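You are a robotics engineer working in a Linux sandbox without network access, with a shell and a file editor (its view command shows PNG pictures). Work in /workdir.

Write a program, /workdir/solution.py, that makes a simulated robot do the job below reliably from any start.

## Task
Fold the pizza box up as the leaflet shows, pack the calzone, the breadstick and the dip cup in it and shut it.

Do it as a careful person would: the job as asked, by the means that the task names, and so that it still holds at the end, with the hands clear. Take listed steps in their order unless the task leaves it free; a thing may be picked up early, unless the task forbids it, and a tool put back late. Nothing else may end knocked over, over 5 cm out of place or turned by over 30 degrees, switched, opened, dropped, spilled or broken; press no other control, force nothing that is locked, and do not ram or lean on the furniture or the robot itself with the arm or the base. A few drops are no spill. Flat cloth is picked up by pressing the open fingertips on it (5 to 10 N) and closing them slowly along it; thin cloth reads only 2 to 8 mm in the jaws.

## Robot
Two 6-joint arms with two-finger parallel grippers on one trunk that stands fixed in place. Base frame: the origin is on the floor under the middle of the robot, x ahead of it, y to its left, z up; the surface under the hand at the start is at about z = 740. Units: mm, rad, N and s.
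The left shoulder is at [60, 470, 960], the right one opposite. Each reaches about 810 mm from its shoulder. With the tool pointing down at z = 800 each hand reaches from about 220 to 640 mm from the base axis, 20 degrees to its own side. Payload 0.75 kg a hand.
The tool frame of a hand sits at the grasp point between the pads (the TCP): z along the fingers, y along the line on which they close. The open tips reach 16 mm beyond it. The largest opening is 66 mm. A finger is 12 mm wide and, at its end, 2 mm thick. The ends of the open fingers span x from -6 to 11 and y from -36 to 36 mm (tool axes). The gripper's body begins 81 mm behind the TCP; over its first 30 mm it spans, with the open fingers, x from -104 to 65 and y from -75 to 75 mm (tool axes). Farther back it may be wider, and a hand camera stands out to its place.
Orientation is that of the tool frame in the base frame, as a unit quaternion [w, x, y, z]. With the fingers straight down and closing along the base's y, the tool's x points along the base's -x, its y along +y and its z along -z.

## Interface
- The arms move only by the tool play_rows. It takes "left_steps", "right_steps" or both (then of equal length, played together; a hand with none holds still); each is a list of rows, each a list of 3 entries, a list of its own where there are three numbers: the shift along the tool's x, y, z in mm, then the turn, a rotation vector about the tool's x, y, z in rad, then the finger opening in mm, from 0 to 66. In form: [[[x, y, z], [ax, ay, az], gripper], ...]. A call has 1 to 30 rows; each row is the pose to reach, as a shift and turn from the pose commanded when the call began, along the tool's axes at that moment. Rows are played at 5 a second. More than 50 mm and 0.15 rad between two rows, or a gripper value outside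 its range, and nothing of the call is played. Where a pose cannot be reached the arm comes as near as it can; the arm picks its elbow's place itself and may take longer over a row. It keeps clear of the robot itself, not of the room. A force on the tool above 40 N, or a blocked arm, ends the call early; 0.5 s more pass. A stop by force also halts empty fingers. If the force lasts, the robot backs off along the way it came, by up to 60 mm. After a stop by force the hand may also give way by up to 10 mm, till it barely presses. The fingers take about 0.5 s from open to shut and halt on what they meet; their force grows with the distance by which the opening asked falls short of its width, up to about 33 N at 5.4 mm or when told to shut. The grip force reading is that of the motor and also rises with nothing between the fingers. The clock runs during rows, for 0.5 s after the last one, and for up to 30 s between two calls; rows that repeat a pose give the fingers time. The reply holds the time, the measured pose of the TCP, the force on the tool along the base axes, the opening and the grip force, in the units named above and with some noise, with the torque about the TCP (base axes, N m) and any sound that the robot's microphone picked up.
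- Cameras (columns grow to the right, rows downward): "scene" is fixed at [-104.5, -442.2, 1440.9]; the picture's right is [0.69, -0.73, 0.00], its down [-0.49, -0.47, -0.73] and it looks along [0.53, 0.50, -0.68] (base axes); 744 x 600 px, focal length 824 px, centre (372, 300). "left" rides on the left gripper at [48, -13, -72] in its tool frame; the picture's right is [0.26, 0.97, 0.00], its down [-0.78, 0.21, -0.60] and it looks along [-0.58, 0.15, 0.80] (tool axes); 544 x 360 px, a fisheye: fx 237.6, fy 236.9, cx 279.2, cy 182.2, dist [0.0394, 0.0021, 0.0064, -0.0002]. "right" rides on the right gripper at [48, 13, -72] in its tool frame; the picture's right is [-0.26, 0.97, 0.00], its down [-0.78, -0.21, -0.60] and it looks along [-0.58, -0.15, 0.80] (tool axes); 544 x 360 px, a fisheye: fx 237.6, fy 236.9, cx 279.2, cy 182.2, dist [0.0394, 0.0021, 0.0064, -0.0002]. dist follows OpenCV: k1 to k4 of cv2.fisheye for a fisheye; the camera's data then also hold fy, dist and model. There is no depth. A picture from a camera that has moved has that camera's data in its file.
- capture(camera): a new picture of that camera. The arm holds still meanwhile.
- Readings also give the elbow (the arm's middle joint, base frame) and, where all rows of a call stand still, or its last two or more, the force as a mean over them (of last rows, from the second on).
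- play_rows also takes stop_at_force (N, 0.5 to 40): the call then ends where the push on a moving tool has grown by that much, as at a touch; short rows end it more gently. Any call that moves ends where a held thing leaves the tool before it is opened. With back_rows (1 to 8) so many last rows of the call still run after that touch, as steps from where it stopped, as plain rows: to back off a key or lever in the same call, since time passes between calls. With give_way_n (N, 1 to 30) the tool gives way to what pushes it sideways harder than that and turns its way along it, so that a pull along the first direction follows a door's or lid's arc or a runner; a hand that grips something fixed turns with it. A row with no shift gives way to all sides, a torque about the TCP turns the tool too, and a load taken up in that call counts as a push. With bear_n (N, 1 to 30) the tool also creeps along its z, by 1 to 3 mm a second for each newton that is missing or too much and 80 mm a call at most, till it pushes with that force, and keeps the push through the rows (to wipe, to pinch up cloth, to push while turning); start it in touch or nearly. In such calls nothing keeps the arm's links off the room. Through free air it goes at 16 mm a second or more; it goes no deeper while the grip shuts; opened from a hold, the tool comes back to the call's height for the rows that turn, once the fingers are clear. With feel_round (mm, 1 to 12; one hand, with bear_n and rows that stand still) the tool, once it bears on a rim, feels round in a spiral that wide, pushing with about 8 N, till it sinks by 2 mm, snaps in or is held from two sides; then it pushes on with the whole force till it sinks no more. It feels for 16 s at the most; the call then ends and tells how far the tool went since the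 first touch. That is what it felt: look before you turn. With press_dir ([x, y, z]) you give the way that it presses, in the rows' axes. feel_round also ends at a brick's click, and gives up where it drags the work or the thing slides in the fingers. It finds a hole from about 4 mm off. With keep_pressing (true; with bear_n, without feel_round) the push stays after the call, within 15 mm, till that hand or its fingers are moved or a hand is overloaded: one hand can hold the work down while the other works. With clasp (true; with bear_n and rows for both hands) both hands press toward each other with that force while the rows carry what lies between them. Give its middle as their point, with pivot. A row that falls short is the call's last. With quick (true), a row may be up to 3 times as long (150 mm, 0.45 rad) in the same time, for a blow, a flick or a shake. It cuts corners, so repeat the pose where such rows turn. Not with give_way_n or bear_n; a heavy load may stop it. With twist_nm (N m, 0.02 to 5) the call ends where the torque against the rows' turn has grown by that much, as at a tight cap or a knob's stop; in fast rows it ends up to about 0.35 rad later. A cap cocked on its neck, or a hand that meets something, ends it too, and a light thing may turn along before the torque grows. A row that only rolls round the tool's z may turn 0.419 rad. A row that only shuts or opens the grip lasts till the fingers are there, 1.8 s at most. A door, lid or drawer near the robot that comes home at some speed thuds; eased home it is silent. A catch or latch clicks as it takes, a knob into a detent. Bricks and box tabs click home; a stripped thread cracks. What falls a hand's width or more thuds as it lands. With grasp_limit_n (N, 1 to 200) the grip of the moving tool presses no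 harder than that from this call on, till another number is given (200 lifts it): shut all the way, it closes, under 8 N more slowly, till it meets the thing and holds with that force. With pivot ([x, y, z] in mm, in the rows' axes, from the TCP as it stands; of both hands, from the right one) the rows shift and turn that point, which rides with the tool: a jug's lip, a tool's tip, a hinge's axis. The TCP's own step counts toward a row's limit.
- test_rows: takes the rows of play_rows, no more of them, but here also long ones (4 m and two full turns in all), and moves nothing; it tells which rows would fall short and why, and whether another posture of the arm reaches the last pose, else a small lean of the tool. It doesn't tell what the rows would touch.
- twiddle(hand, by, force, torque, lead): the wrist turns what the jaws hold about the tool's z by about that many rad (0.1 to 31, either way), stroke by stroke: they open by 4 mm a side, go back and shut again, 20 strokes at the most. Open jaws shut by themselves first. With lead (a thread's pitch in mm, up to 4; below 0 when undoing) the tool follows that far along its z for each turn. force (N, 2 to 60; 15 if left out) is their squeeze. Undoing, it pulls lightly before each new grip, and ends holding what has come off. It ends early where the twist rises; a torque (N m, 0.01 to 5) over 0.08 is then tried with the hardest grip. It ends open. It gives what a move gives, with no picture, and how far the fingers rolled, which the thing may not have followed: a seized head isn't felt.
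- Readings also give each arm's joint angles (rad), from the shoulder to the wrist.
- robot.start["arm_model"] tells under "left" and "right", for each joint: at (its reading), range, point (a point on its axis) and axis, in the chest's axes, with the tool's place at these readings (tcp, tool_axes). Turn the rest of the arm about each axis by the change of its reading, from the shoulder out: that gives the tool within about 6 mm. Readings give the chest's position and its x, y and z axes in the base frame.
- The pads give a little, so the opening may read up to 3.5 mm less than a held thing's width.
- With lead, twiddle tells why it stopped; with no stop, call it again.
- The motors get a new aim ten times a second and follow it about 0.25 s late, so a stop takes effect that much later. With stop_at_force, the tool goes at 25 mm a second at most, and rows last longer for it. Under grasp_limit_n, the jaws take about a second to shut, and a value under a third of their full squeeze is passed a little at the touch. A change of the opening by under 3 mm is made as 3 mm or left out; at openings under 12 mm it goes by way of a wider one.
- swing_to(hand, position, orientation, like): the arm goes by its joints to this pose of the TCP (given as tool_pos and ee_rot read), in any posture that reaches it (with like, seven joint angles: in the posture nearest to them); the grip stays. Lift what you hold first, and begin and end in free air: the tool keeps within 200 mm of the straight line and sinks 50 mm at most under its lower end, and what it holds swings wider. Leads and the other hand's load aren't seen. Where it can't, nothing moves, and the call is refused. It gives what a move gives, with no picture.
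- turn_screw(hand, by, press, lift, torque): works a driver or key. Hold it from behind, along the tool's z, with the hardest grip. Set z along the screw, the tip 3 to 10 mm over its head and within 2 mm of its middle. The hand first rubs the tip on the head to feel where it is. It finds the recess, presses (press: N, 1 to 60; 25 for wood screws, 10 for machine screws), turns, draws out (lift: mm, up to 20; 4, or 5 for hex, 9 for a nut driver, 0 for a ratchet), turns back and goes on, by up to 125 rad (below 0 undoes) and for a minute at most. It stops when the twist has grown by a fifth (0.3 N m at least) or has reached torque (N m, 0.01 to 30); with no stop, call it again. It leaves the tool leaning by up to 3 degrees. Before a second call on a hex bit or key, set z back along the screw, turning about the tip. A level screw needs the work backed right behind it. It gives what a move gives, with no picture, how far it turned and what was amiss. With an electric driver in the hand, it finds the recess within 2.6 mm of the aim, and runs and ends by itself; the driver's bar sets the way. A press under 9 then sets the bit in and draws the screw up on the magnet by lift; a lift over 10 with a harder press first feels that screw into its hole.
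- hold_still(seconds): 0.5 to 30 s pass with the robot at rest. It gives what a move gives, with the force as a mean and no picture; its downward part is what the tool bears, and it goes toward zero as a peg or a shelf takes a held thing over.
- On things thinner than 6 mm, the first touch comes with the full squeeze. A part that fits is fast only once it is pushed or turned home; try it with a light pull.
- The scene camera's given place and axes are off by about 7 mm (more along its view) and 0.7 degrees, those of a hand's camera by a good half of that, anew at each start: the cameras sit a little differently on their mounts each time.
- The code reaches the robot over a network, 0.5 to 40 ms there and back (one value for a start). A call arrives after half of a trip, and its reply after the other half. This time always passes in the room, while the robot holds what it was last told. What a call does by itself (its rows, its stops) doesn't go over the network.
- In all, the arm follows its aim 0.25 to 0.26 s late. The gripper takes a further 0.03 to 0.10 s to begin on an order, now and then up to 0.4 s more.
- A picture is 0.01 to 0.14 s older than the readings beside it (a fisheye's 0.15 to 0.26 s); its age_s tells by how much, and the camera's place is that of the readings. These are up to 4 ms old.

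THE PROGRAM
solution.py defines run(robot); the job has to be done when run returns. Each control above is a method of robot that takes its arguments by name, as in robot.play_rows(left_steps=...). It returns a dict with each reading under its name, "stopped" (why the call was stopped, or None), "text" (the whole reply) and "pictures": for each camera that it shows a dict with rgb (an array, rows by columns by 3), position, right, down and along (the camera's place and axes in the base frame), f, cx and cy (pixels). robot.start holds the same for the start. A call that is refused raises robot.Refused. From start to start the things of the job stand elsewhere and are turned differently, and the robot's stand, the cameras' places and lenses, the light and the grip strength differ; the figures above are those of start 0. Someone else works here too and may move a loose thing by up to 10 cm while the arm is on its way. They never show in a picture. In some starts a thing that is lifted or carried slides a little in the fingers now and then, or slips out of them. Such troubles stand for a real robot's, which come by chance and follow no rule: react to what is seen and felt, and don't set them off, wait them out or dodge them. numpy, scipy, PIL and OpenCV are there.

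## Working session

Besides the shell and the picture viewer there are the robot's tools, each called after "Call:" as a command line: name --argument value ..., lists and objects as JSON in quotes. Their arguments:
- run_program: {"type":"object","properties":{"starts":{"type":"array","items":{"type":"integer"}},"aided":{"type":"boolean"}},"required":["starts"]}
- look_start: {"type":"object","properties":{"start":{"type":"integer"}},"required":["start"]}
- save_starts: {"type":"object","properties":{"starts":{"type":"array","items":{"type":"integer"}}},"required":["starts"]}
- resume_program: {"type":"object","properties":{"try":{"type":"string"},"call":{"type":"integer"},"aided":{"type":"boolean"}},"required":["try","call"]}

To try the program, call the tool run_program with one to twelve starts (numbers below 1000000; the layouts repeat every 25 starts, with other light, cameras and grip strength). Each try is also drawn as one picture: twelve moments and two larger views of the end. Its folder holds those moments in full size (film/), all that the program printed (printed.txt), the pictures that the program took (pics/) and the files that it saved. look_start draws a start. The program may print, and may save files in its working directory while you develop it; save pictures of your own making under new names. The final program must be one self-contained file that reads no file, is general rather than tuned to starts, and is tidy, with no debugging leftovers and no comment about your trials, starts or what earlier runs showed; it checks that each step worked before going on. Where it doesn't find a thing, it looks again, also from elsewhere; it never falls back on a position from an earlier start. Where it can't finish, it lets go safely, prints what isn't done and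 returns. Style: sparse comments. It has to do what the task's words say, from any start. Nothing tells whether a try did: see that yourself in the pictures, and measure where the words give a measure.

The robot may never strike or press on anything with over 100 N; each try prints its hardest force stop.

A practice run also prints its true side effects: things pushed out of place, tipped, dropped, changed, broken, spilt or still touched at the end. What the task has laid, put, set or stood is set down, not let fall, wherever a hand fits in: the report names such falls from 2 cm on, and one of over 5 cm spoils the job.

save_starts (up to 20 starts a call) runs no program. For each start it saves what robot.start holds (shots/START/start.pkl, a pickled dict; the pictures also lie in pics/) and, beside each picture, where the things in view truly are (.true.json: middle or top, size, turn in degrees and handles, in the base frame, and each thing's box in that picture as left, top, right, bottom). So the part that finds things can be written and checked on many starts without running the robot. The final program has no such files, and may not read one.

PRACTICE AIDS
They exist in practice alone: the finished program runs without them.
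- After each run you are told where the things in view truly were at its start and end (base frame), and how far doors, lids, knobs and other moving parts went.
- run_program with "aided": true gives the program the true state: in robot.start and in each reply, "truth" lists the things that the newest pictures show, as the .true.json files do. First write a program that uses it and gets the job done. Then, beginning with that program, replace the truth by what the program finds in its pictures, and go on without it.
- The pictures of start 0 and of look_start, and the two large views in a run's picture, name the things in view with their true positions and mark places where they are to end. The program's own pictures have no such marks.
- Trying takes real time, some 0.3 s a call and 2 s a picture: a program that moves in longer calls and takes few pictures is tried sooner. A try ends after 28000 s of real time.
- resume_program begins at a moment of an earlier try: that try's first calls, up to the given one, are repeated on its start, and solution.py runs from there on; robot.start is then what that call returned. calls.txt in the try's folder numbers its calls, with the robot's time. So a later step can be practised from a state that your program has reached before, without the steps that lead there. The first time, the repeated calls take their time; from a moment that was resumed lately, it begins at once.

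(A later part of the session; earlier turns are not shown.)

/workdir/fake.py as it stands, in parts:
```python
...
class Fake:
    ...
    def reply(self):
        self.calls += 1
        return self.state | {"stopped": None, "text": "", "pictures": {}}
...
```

Call:
resume_program --try "runs/060_start0" --call 196 --aided true

```text
start 0: the program ran to its end; ended at 394 s after 14 calls; force stops 0; side effects: none; picture: runs/061_start0/film.png
truly, at the start (base frame, mm): pizza box middle [416.0, 110.0, 741.0], turned 11.0 degrees; calzone middle [398.0, -261.0, 761.0], turned -55.0 degrees; pizza box inside top [416.0, 111.0, 743.0], turned 11.0 degrees; breadstick middle [474.0, -222.0, 760.0], turned -68.0 degrees; dip cup middle [545.0, -185.0, 762.0], turned -52.0 degrees; pizza box left side middle [306.0, 88.0, 741.0], turned to 0.0 degrees (shut 90.0, open 0.0); pizza box left front ear middle [329.0, -27.0, 741.0], turned to -0.0 degrees (shut 90.0, open 0.0); pizza box front wall middle [439.0, -5.0, 741.0], turned to -0.0 degrees (shut 90.0, open 0.0); pizza box wall top middle [445.0, -34.0, 741.0], turned to -0.0 degrees (shut 90.0, open 0.0); serving board middle [474.0, -222.0, 745.0], turned -62.0 degrees; pizza box left back ear middle [284.0, 202.0, 741.0], turned to 0.0 degrees (shut 90.0, open 0.0); pizza box inner wall middle [450.0, -62.0, 741.0], turned to 0.0 degrees (shut 90.0, open 0.0); pizza box back wall middle [394.0, 225.0, 741.0], turned to -0.0 degrees (shut 90.0, open 0.0); pizza box right side middle [526.0, 132.0, 741.0], turned to 0.0 degrees (shut 90.0, open 0.0); pizza box right front ear middle [549.0, 16.0, 741.0], turned to -0.0 degrees (shut 90.0, open 0.0); pizza box right back ear middle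 [503.0, 246.0, 741.0], turned to 0.0 degrees (shut 90.0, open 0.0)
truly, at the end (base frame, mm): pizza box middle [389.0, 102.0, 742.0], turned -1.0 degrees; calzone middle [398.0, -261.0, 761.0], turned -55.0 degrees; pizza box inside top [389.0, 103.0, 743.0], turned -1.0 degrees; breadstick middle [474.0, -222.0, 760.0], turned -68.0 degrees; dip cup middle [545.0, -185.0, 762.0], turned -52.0 degrees; pizza box wall top middle [388.0, 13.0, 793.0], turned to 90.3 degrees (shut 90.0, open 0.0); pizza box inner wall middle [388.0, 17.0, 767.0], turned to 88.9 degrees (shut 90.0, open 0.0); pizza box front wall middle [388.0, 10.0, 767.0], turned to 89.4 degrees (shut 90.0, open 0.0); pizza box left front ear middle [331.0, 14.0, 767.0], turned to 89.6 degrees (shut 90.0, open 0.0); pizza box right front ear middle [446.0, 13.0, 767.0], turned to 89.6 degrees (shut 90.0, open 0.0); pizza box left side middle [302.0, 102.0, 767.0], turned to 89.5 degrees (shut 90.0, open 0.0); pizza box right side middle [476.0, 101.0, 767.0], turned to 89.2 degrees (shut 90.0, open 0.0); pizza box left back ear middle [332.0, 192.0, 767.0], turned to 86.8 degrees (shut 90.0, open 0.0); pizza box right back ear middle [449.0, 192.0, 767.0], turned to 83.8 degrees (shut 90.0, open 0.0); pizza box lid flap middle [393.0, 438.0, 742.0], turned to 0.1 degrees (shut 90.0, open 0.0); pizza box back wall middle [390.0, 219.0, 742.0], turned to -0.1 degrees (shut 90.0, open 0.0)
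truly, parts that move: pizza box left side turns from 90 (shut) to 0 (open) degrees: 0 at the start, 0 to 90 on the way, 89.5 at the end; pizza box left front ear turns from 90 (shut) to 0 (open) degrees: -0 at the start, -0 to 90 on the way, 89.6 at the end; pizza box front wall turns from 90 (shut) to 0 (open) degrees: -0 at the start, -0 to 90.5 on the way, 89.4 at the end; pizza box wall top turns from 90 (shut) to 0 (open) degrees: -0 at the start, -0 to 97 on the way, 90.3 at the end; pizza box left back ear turns from 90 (shut) to 0 (open) degrees: 0 at the start, 0 to 86.8 on the way, 86.8 at the end; pizza box inner wall turns from 90 (shut) to 0 (open) degrees: 0 at the start, 0 to 114.2 on the way, 88.9 at the end; pizza box back wall turns from 90 (shut) to 0 (open) degrees: -0 at the start, -0.3 to -0 on the way, -0.1 at the end; pizza box right side turns from 90 (shut) to 0 (open) degrees: 0 at the start, 0 to 90 on the way, 89.2 at the end
press 0 r e [-0.  1.  1.] F [1. 2. 3.] w 30.2 0 [389, 102, 742] -1  lf=0
ODD {'heard': 'click, click'}
press 8 r e [-1.  0. -2.] F [ 2.  1. 10.] w 30.2 0 [389, 102, 742] -1  wt=81 bw=-0 iw=98
press 16 r e [-1.  0. -3.] F [-4. -6. 16.] w 30.2 0 [389, 102, 742] -1  wt=86 iw=93
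press 24 r e [-0.  0. -4.] F [ 8. 13. 26.] w 30.2 0 [389, 102, 742] -1  wt=90 iw=89
press 30 r e [-0. -0. -4.] F [ -8. -11.  27.] w 30.2 0 [389, 102, 742] -1  fw=89
press 0 r e [-0.  1. -1.] F [ 5.  5. -5.] w 30.2 0 [389, 102, 742] -1  
 r e [-1. -0. -1.] F [-0.  1. -5.] w 30.2 0 [389, 102, 742] -1
```

```bash
cd /workdir
tail -1 runs/061_start0/calls.txt; cat src/e19.py; grep -v "^ *$" runs/040_start0/printed.txt | cut -c1-150 | tail -16
```

```text
210 394.3 s capture
def run(robot):
    g = Folder(robot); L, R = g.left, g.right
    g.look(); print(g.truth())
    g.rise(R, 30)
    g.hold(R, [(0, (0, -70)), (0.3, (0, -110))])
    def push(name, top, wait, gain=1.0, tag=""):
        g.box = box = g.true_box(); first = box.angles[name]
        Rm = box.place[:3, :3] @ axes(-Z, Y)
        def at(a, clear=0, load=0):
            st = against(box.bent({name: a}), name, 20, 40, Rm, torque=load * crease_torque(name, a))
            return st.moved(clear * unit(-st.box.frame(name)[:3, 2] * [1, 1, 0]), push=st.push)
        start = at(min(first, 70), 14)
        g.travel(L, start.moved(Z * 65))
        g.go(L, start, *[at(a, load=gain * min(1, max(0, a - first) / 25)) for a in np.linspace(first, top, 5)], pace=12)
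        g.show(L, f"{name} {top}")
        for _ in range(wait):
            robot.hold_still(seconds=30)
        if wait: g.grip(L, 0); g.show(L, "held")
        g.go(L, at(top - 25, load=0.3), at(100, load=0.1), at(70, 14), at(70, 14).moved(Z * 65), pace=20)
        g.look("left"); g.show(L, "   rest")
    push("near side", 135, 0)
    push("near side", 135, 1)
    push("near side", 135, 3)
    push("far side", 168, 0, 1.6)
    push("far side", 168, 1, 1.6)
    robot.hold_still(seconds=30); g.look(); g.show(L, "later")
back l e [ 1. -1. -0.] F [-3.  1. 16.] w 55.9 0 [396, 111, 741] 10  bw=-0 l=0
probe l e [ 1. -1. -0.] F [10. -2. 13.] w 45.4 13 [396, 111, 741] 10  rlw=10
tilt l e [ 1. -2.  0.] F [ 8. -0. 21.] w 39.4 11 [395, 111, 741] 11  rlw=60
back l e [ 1. -2. -0.] F [-2.  0. 14.] w 55.6 0 [395, 111, 741] 11  rlw=27
far wing (245, 7, -1) l e [-1. -1.  0.] F [-1.  0. -6.] w 55.9 0 [395, 111, 741] 11  bw=0 l=-0
far wing (245, 10) [ 0.  0. -1.] l e [-3.  6. -3.] F [13.  3. -1.] w 0.0 0 [391, 110, 741] 16  bw=-0 rlw=58 l=0
end l e [-0. -0. -1.] F [ 0. -0. -6.] w 0.0 0 [390, 110, 741] 16  bw=0 rlw=29
far wing (245, 10) [ 0.  0. -1.] l e [-11.  -3.  -4.] F [ 8. -0.  1.] w 0.0 0 [390, 110, 741] 17  rlw=137 l=-0
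end l e [-0.  0. -0.] F [ 1. -0. -5.] w 0.0 0 [390, 110, 741] 17  rlw=69
far wing (245, 10) [ 0.  0. -1.] l e [-10.  -0.  -6.] F [5. 0. 6.] w 0.0 0 [390, 110, 741] 17  rlw=160
end l e [-0. -0. -0.] F [ 0. -0. -5.] w 0.0 0 [390, 110, 741] 17  rlw=81
far wing (245, 10) [ 0.  0. -1.] l e [-9.  0. -5.] F [ 4. -1.  6.] w 0.0 0 [390, 110, 741] 17  rlw=172
end l e [ 0.  0. -1.] F [ 0.  1. -6.] w 0.0 0 [390, 110, 741] 17  rlw=88
ODD {'stopped in row 15 (left hand)': 'the force on the tool passed its limit at 43 N (the readings are from after the stop); the commanded pose is no
far wing (245, 10) [ 0.  0. -1.] l e [0. 0. 0.] F [-3.  1.  7.] w 0.0 1 [390, 111, 742] 17  bw=-0 rlw=172 l=0
end l e [ 3. -0.  3.] F [ 0. -0. -6.] w 0.0 0 [390, 111, 741] 17  bw=0 rlw=94 l=-0
```

```bash
cd /workdir && ls && wc -l src/*.py && cat mk.sh last.sh
```

```text
__pycache__
a_.py
avg.py
fake.py
last.sh
mk.sh
mont.py
pics
rect.py
runs
shots
solution.py
src
start0
t1.py
t2.py
t3.py
t4.py
tools.py
v
   294 src/arm.py
    88 src/box.py
   126 src/box2.py
    47 src/dev.py
    20 src/e1.py
    16 src/e10.py
     8 src/e11.py
    13 src/e12.py
    22 src/e13.py
     7 src/e14.py
    16 src/e15.py
    33 src/e16.py
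     7 src/e17.py
    13 src/e18.py
    26 src/e19.py
    37 src/e2.py
     9 src/e20.py
    19 src/e21.py
     5 src/e22.py
     4 src/e23.py
     6 src/e24.py
     5 src/e25.py
    14 src/e26.py
    25 src/e3.py
    19 src/e4.py
    24 src/e5.py
    27 src/e6.py
    51 src/e7.py
    19 src/e8.py
     5 src/e9.py
   195 src/f1.py
   117 src/kin.py
   112 src/kin2.py
    76 src/motion0.py
   139 src/motion1.py
   187 src/motion2.py
   355 src/ops.py
  2186 total
#!/bin/bash
cd /workdir; for f in "$@"; do cat src/$f.py; echo; echo; done > solution.py; python3 -m py_compile solution.py
#!/bin/bash
cd /workdir; d=$(ls -d runs/* | tail -1); echo $d; cut -c1-${1:-220} $d/printed.txt
```

```bash
cd /workdir && cat src/kin2.py src/arm.py
```

```text
import numpy as np
import cv2
from scipy.spatial.distance import cdist
from scipy.spatial.transform import Rotation

X, Y, Z = np.eye(3)
rad, deg = np.radians, np.degrees


def unit(v):
    v = np.asarray(v, float)
    return v / np.linalg.norm(v)


def turn(vector):
    return cv2.Rodrigues(np.asarray(vector, float))[0]


def turn_of(R):
    return Rotation.from_matrix(R).as_rotvec()


def cross(a, b):
    return np.array([a[1] * b[2] - a[2] * b[1], a[2] * b[0] - a[0] * b[2], a[0] * b[1] - a[1] * b[0]])


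def pose(p=(0, 0, 0), R=None):
    T = np.eye(4)
    T[:3, 3] = p
    if R is not None:
        T[:3, :3] = R
    return T


def inv(T):
    return pose(-T[:3, :3].T @ T[:3, 3], T[:3, :3].T)


def apply(T, points):
    return np.asarray(points, float) @ T[:3, :3].T + T[:3, 3]


def about(point, axis, angle):
    R = turn(np.asarray(axis, float) * angle)
    return pose(np.asarray(point, float) - R @ point, R)


def axes(z, y):
    z = unit(z)
    y = unit(y - z * np.dot(y, z))
    return np.column_stack([cross(y, z), y, z])


def blend(A, B, s):
    R = A[:3, :3] @ turn(s * turn_of(A[:3, :3].T @ B[:3, :3]))
    return pose(A[:3, 3] + s * (B[:3, 3] - A[:3, 3]), R)


def gap(A, B):
    return np.linalg.norm(A[:3, 3] - B[:3, 3]), np.linalg.norm(turn_of(A[:3, :3].T @ B[:3, :3]))


class Chain:
    """Kinematics of one arm, from the robot's arm model."""

    def __init__(self, model, chest):
        used = [i for i, a in enumerate(model["axis"]) if np.linalg.norm(a) > 0.5]
        self.used = used
        self.limits = np.array(model["range"])[used]
        point = np.array(model["point"])[used] + chest
        axis = np.array(model["axis"])[used]
        self.shoulder = point[1]
        self.upper = np.linalg.norm(point[2] - point[1])
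        self.fore = np.linalg.norm(point[4] - point[2])
        self.hand = np.linalg.norm(np.array(model["tcp"]) + chest - point[4])
        self.bend = np.arccos((point[2] - point[1])[2] / self.upper) - model["at"][1]
        self.sign = np.sign(axis[0][2])

    def links(self, q):
        """Elbow, wrist, tool pose and the joints' axes."""
        R0 = turn(Z * self.sign * q[0])
        elbow = self.shoulder + R0 @ turn(Y * (q[1] + self.bend)) @ Z * self.upper
        R2 = R0 @ turn(Y * (q[1] + q[2]))
        wrist = elbow + R2[:, 2] * self.fore
        R3 = R2 @ turn(Z * self.sign * q[3])
        R = R3 @ turn(Y * q[4]) @ turn(Z * self.sign * q[5])
        axis = [Z * self.sign, R0[:, 1], R0[:, 1], R2[:, 2] * self.sign, R3[:, 1], R[:, 2] * self.sign]
        return elbow, wrist, pose(wrist + R[:, 2] * self.hand, R), np.array(axis)

    def tool(self, q):
        return self.links(q)[2]

    def jacobian(self, q):
        elbow, wrist, T, axis = self.links(q)
        point = np.array([self.shoulder, self.shoulder, elbow, wrist, wrist, wrist])
        return np.vstack([np.cross(axis, T[:3, 3] - point).T, axis.T])

    def solve(self, T):
        """The elbow-up joint angles that reach T, or None."""
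        d = T[:3, 3] - T[:3, 2] * self.hand - self.shoulder
        reach = np.linalg.norm(d)
        if not 150 < reach < self.upper + self.fore - 1:
            return None
        heading = np.arctan2(d[1], d[0])
        lean = np.arccos(d[2] / reach)
        a = np.arccos((self.upper ** 2 + reach ** 2 - self.fore ** 2) / (2 * self.upper * reach))
        b = np.arccos((self.fore ** 2 + reach ** 2 - self.upper ** 2) / (2 * self.fore * reach))
        W = (turn(Z * heading) @ turn(Y * (lean + b))).T @ T[:3, :3]
        return np.array([self.sign * heading, lean - a - self.bend, a + b + self.bend,
                         self.sign * np.arctan2(W[1, 2], W[0, 2]),
                         np.arccos(np.clip(W[2, 2], -1, 1)),
                         self.sign * np.arctan2(W[2, 1], -W[2, 0])])
STIFFNESS = np.array([75, 300, 310, 58, 115, 12]) * 1000
TIP = np.array([2.5, 0, 16])
PLATFORM = (175, 833)
BODY = np.array([(0, -52, -97, 27), (0, 52, -97, 27), (0, -18, -103, 32), (0, 18, -103, 32), (-79, 0, -105, 29),
                 (-45, 0, -115, 26), (48, 0, -82, 22), (0, 0, -135, 38), (0, 0, -168, 36), (0, 0, -200, 38)], float)
NOTHING = np.zeros((1, 3)), np.zeros(1)
KNUCKLES = np.array([14, 26, 40, 56, 74])


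class Stuck(Exception):
    pass


class Step:
    """A tool pose with its opening, the force to exert at a point of the tool, and the box's shape by then."""

    def __init__(self, T, width, push=(0, 0, 0), point=TIP, box=None):
        self.T, self.width, self.box = T, width, box
        self.push, self.point = np.array(push, float), np.array(point, float)

    def toward(self, other, s):
        point = self.point + s * (other.point - self.point)
        T = blend(self.T @ pose(self.point), other.T @ pose(other.point), s) @ pose(-point)
        return Step(T, self.width + s * (other.width - self.width), self.push + s * (other.push - self.push), point)

    def moved(self, shift=(0, 0, 0), width=None, push=(0, 0, 0)):
        return Step(pose(shift) @ self.T, self.width if width is None else width, push, self.point, self.box)


def finger(p, R, width, side=0, push=(0, 0, 0), order=None):
    """The step that puts one fingertip (or the middle between them) at p."""
    point = TIP + Y * side * width / 2
    return Step(pose(p - R @ point, R), width if order is None else order, push, point)


def tip_corner(R, direction, width):
    """The point of the fingertips that is foremost in a direction."""
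    return TIP + np.clip(8 * direction @ R, -1, 1) * [6, width / 2 + 2, 0]


def corner(p, R, width, push=(0, 0, 0)):
    """The step that puts the lowest corner of the fingertips at p."""
    point = tip_corner(R, -Z, width)
    return Step(pose(p - R @ point, R), width, push, point)


def leaning(heading, tilt, roll=0):
    """Tool axes with the wrist leaning toward a heading; the jaws are level at roll 0 and 180."""
    d = np.array([np.cos(rad(heading)), np.sin(rad(heading)), 0])
    return axes(-Z * np.cos(rad(tilt)) - d * np.sin(rad(tilt)), cross(d, Z)) @ turn(Z * rad(roll))


class Arm:
    def __init__(self, start, name):
        self.name = name
        self.chain = Chain(start["arm_model"][name], np.array(start["chest position"]))
        self.offset = np.zeros(6)
        self.low = np.maximum(self.chain.limits[:, 0], [-9, -9, 0.3, -9, 0.2, -9])
        self.high = np.minimum(self.chain.limits[:, 1], [9, 9, 9, 9, 2.1, 9])
        self.read(start)
        self.step = Step(self.at, 66)
        self.sync()

    def read(self, reply):
        w, x, y, z = reply[self.name + "_ee_rot"]
        self.joints = list(reply[self.name + "_joint angles"])
        self.q = np.array(self.joints)[self.chain.used]
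        self.raw = pose(reply[self.name + "_tool_pos"], Rotation.from_quat([x, y, z, w]).as_matrix())
        self.force = np.array(reply[self.name + "_wrist_force"])
        self.width = reply[self.name + "_width"]
        self.squeeze = reply[self.name + "_gripper_force"]

    def placed(self, offset):
        return self.chain.tool(self.q + offset) @ inv(self.chain.tool(self.q)) @ self.raw

    @property
    def at(self):
        return self.placed(self.offset)

    def sync(self):
        self.step = Step(self.at, self.width)
        self.aim = self.strain = self.q + self.offset
        self.side = np.zeros(6)
        self.command, self.anchored = self.raw, False

    def room(self, q):
        """How far the joints are from their limits."""
        return min((q - self.offset - self.low).min(), (self.high - q + self.offset).min())

    def balls(self, q, width):
        """Spheres that cover the fingers, the hand and the arm."""
        elbow, wrist, T, _ = self.chain.links(q)
        s = np.r_[KNUCKLES, KNUCKLES]
        side = np.repeat([-1, 1], len(KNUCKLES))
        fingers = np.column_stack([2.5 - 0.055 * s, side * (width / 2 + 0.2 * s), 16 - s, 4.5 + 0.19 * s])
        hand = np.vstack([fingers, BODY])
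        links = [a + (b - a) * k for a, b in ((wrist, elbow), (elbow, self.chain.shoulder)) for k in np.arange(1, 7) / 6]
        return np.vstack([apply(T, hand[:, :3]), links]), np.r_[hand[:, 3], np.full(len(links), 42)]

    def lead(self, step):
        """The pose to command so that the soft arm ends in the step, with its force."""
        q = self.chain.solve(step.T)
        if q is None or np.abs(q - self.aim).max() > 0.9:
            raise Stuck(f"the {self.name} arm cannot reach {step.T[:3, 3].round()}")
        elbow, wrist, T, axis = self.chain.links(q)
        pivot = np.array([self.chain.shoulder] * 2 + [elbow] + [wrist] * 3)
        bend = np.cross(apply(T, step.point) - pivot, step.push)
        bend = np.sum(axis * bend, 1) / STIFFNESS
        load = np.sum(axis * np.cross(wrist + 90 * T[:3, 2] - pivot, -Z), 1) / 1000
        strain = q + 0.05 * bend
        self.side = np.clip(self.side + (strain - self.strain) / 0.001, -1, 1)
        self.aim, self.step, self.strain = q, step, strain
        sag = load * [0, 0.041, 0.027, 0.11, 0.04, 0]
        rub = np.array([0.0016, 0.004 + 0.021 * abs(load[1]), 0.007, 0.0036, 0.0037, 0.0035])
        rub *= np.where(self.side * bend < 0, np.maximum(0, 1 - np.abs(bend) / rub), 1)
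        return self.chain.tool(q - self.offset - sag + bend + rub * self.side)

    def line(self, goals, pace=25, angle=0.1):
        a, steps = self.step, []
        for b in goals:
            d, t = gap(a.T, b.T)
            n = int(max(d / pace, t / angle, np.linalg.norm(b.push - a.push) / 6)) + 1
            steps += [a.toward(b, (i + 1) / n) for i in range(n)]
            a = b
        return steps


class Rig:
    """Moves both arms, clear of each other and of the room."""

    def __init__(self, robot):
        self.robot = robot
        self.left, self.right = Arm(robot.start, "left"), Arm(robot.start, "right")
        self.box = None
        self.behind = 560
        self.loose = np.empty((0, 4))
        self.heard = ""

    def other(self, arm):
        return self.right if arm is self.left else self.left

    def take(self, reply):
        self.left.read(reply)
        self.right.read(reply)

    def anchor(self, arm):
        """Make the commanded pose known again; rows are counted from it."""
        command = arm.lead(arm.step)
        x, y, z, w = Rotation.from_matrix(command[:3, :3]).as_quat()
        try:
            reply = self.robot.swing_to(hand=arm.name, position=command[:3, 3].tolist(), orientation=[w, x, y, z], like=arm.joints)
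        except self.robot.Refused as e:
            print("REFUSED", str(e)[:150])
            return
        self.take(reply)
        if reply["stopped"]:
            arm.sync()
        else:
            arm.command, arm.anchored = command, True

    def recover(self, moved):
        """A stop lets both arms go slack: anchor them, and bring an arm that stood still back to its work."""
        kept = {arm: arm.step for arm in (self.left, self.right) if arm not in moved}
        for arm in (self.left, self.right):
            arm.sync()
        for arm in (self.left, self.right):
            self.anchor(arm)
        for arm, step in kept.items():
            if np.any(step.push):
                self.play({arm: arm.line([step.moved(), step], 5)}, again=False)

    def play(self, plans, again=True, **options):
        """Play steps on one or both arms; False if that was cut short."""
        rows, last = [], {arm: arm.command for arm in plans}
        for j in range(max(map(len, plans.values()))):
            steps = {arm: plan[min(j, len(plan) - 1)] for arm, plan in plans.items()}
            poses = {arm: arm.lead(step) for arm, step in steps.items()}
            n = int(max(np.max(np.array(gap(last[arm], poses[arm])) / (48, 0.145)) for arm in plans)) + 1
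            rows += [{arm: (blend(last[arm], poses[arm], (i + 1) / n), steps[arm].width) for arm in plans} for i in range(n)]
            last = poses
        for i in range(0, len(rows), 30):
            part, call = rows[i:i + 30], {}
            for arm in plans:
                moves = [(inv(arm.command) @ row[arm][0], row[arm][1]) for row in part]
                call[arm.name + "_steps"] = [[D[:3, 3].tolist(), turn_of(D[:3, :3]).tolist(), float(np.clip(width, 0, 66))]
                                             for D, width in moves]
                arm.command = part[-1][arm][0]
            reply = self.robot.play_rows(**call, **options)
            self.take(reply)
            if reply["stopped"] or any("out of reach" in key for key in reply):
                self.recover(plans if again else (self.left, self.right))
                return False
        return True

    def go(self, arm, *goals, pace=25, angle=0.1, **options):
        return self.play({arm: arm.line(goals, pace, angle)}, **options)

    def grip(self, arm, width, rows=3, **options):
        return self.play({arm: [arm.step.moved(width=width, push=arm.step.push)] * rows}, **options)

    @staticmethod
    def apart(a, b):
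        return (cdist(a[0], b[0]) - a[1][:, None] - b[1]).min() - 10

    def clearance(self, arm, q, width, box=None, touch=(), beside=None):
        """The least room to spare around the arm, in mm; the fingers may touch the named panels."""
        centre, radius = arm.balls(q, width)
        n = 2 * len(KNUCKLES)
        x, z = centre[:, 0], centre[:, 2]
        out = np.column_stack([x - PLATFORM[0], z - PLATFORM[1]])
        platform = np.linalg.norm(np.maximum(out, 0), axis=1) + np.minimum(out.max(1), 0)
        leaflet = (self.behind + 0.75 * (z - TABLE) - x) * 0.8
        room = [(platform - radius).min() - 4, (leaflet - radius).min(), (z - radius)[n:].min() - TABLE - 8]
        if beside is None:
            beside = self.other(arm).balls(self.other(arm).aim, self.other(arm).step.width)
        room.append(self.apart((centre, radius), beside))
        if len(self.loose):
            room.append((cdist(centre, self.loose[:, :3]) - radius[:, None] - self.loose[:, 3]).min() - 4)
        box = box or self.box
        if box is not None and len(box.raised()[0]):
            points, names = box.raised()
            apart = cdist(centre[:n + len(BODY)], points) - radius[:n + len(BODY), None]
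            apart[n:] -= 5
            apart[:n, np.isin(names, touch)] = np.inf
            room.append(apart.min())
        return min(room)

    def merit(self, arm, steps, touch=(), beside=None):
        """How comfortably the arm can go through the steps; below zero it cannot."""
        merit, last = 1.0, None
        for step in steps:
            q = arm.chain.solve(step.T)
            if q is None or last is not None and np.abs(q - last).max() > 2:
                return -9
            merit, last = min(merit, (arm.room(q) - 0.03) / 0.15), q
            if merit < 0:
                return merit - 1
        for step in steps:
            merit = min(merit, self.clearance(arm, arm.chain.solve(step.T), step.width, step.box, touch, beside) / 15)
            if merit < -1:
                break
        return merit

    def choose(self, arm, ways, steps_of, touch=(), beside=None):
        """Of (cost, way) pairs, the way with the best merit for its cost; None if none is possible."""
        best, found = -np.inf, None
        for cost, way in sorted(ways, key=lambda pair: pair[0]):
            if 1 - cost <= best:
                break
            merit = self.merit(arm, steps_of(way), touch, beside)
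            if merit >= 0 and merit - cost > best:
                best, found = merit - cost, way
        return found

    def route(self, arm, goal, width):
        """Joint postures that lead to the goal through free air."""
        def between(a, b, fine=1.0):
            n = int(np.abs((b - a) / [0.045, 0.045, 0.045, 0.09, 0.09, 0.11]).max() * fine) + 1
            return [a + (b - a) * (i + 1) / n for i in range(n)]

        def free(a, b):
            return all(self.clearance(arm, q, width) >= least and arm.chain.tool(q)[2, 3] > floor for q in between(a, b, 0.8))

        start = arm.aim
        least = min(10, self.clearance(arm, start, width) - 2, self.clearance(arm, goal, width) - 2)
        floor = min(TABLE + 70, arm.chain.tool(start)[2, 3] - 4, arm.chain.tool(goal)[2, 3] - 4)
        if free(start, goal):
            return between(start, goal)
        random = np.random.default_rng(0)
        for spread in np.linspace(0.1, 1, 150):
            lift = spread * random.normal([-0.3, -0.5, 0.1, 0, 0, 0], [0.3, 0.25, 0.25, 0.3, 0.3, 0.3])
            share = random.uniform(0, 0.5)
            a, b = (np.clip(start + (goal - start) * s + lift, arm.low + 0.15, arm.high - 0.15) for s in (share, 1 - share))
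            if free(start, a) and free(b, goal) and free(a, b):
                return between(start, a) + between(a, b) + between(b, goal)
        raise Stuck(f"the {self.name} arm finds no free way")

    def park(self, arm):
        self.travel(arm, Step(pose([330, 440 * np.sign(arm.chain.shoulder[1]), 960], axes(-Z, Y)), 40))

    def travel(self, arm, goal):
        q = arm.chain.solve(goal.T)
        if q is None:
            raise Stuck(f"the {arm.name} arm cannot reach {goal.T[:3, 3].round()}")
        other = self.other(arm)
        if self.apart(arm.balls(q, goal.width), other.balls(other.aim, other.step.width)) < 0 and not np.any(other.step.push):
            self.park(other)
        for _ in range(3):
            if not arm.anchored:
                self.anchor(arm)
            path = self.route(arm, q, max(goal.width, arm.step.width))
            if self.play({arm: [Step(arm.chain.tool(p), goal.width) for p in path]}) and arm.anchored:
                return
        raise Stuck(f"the {arm.name} arm is held up on its way")
```

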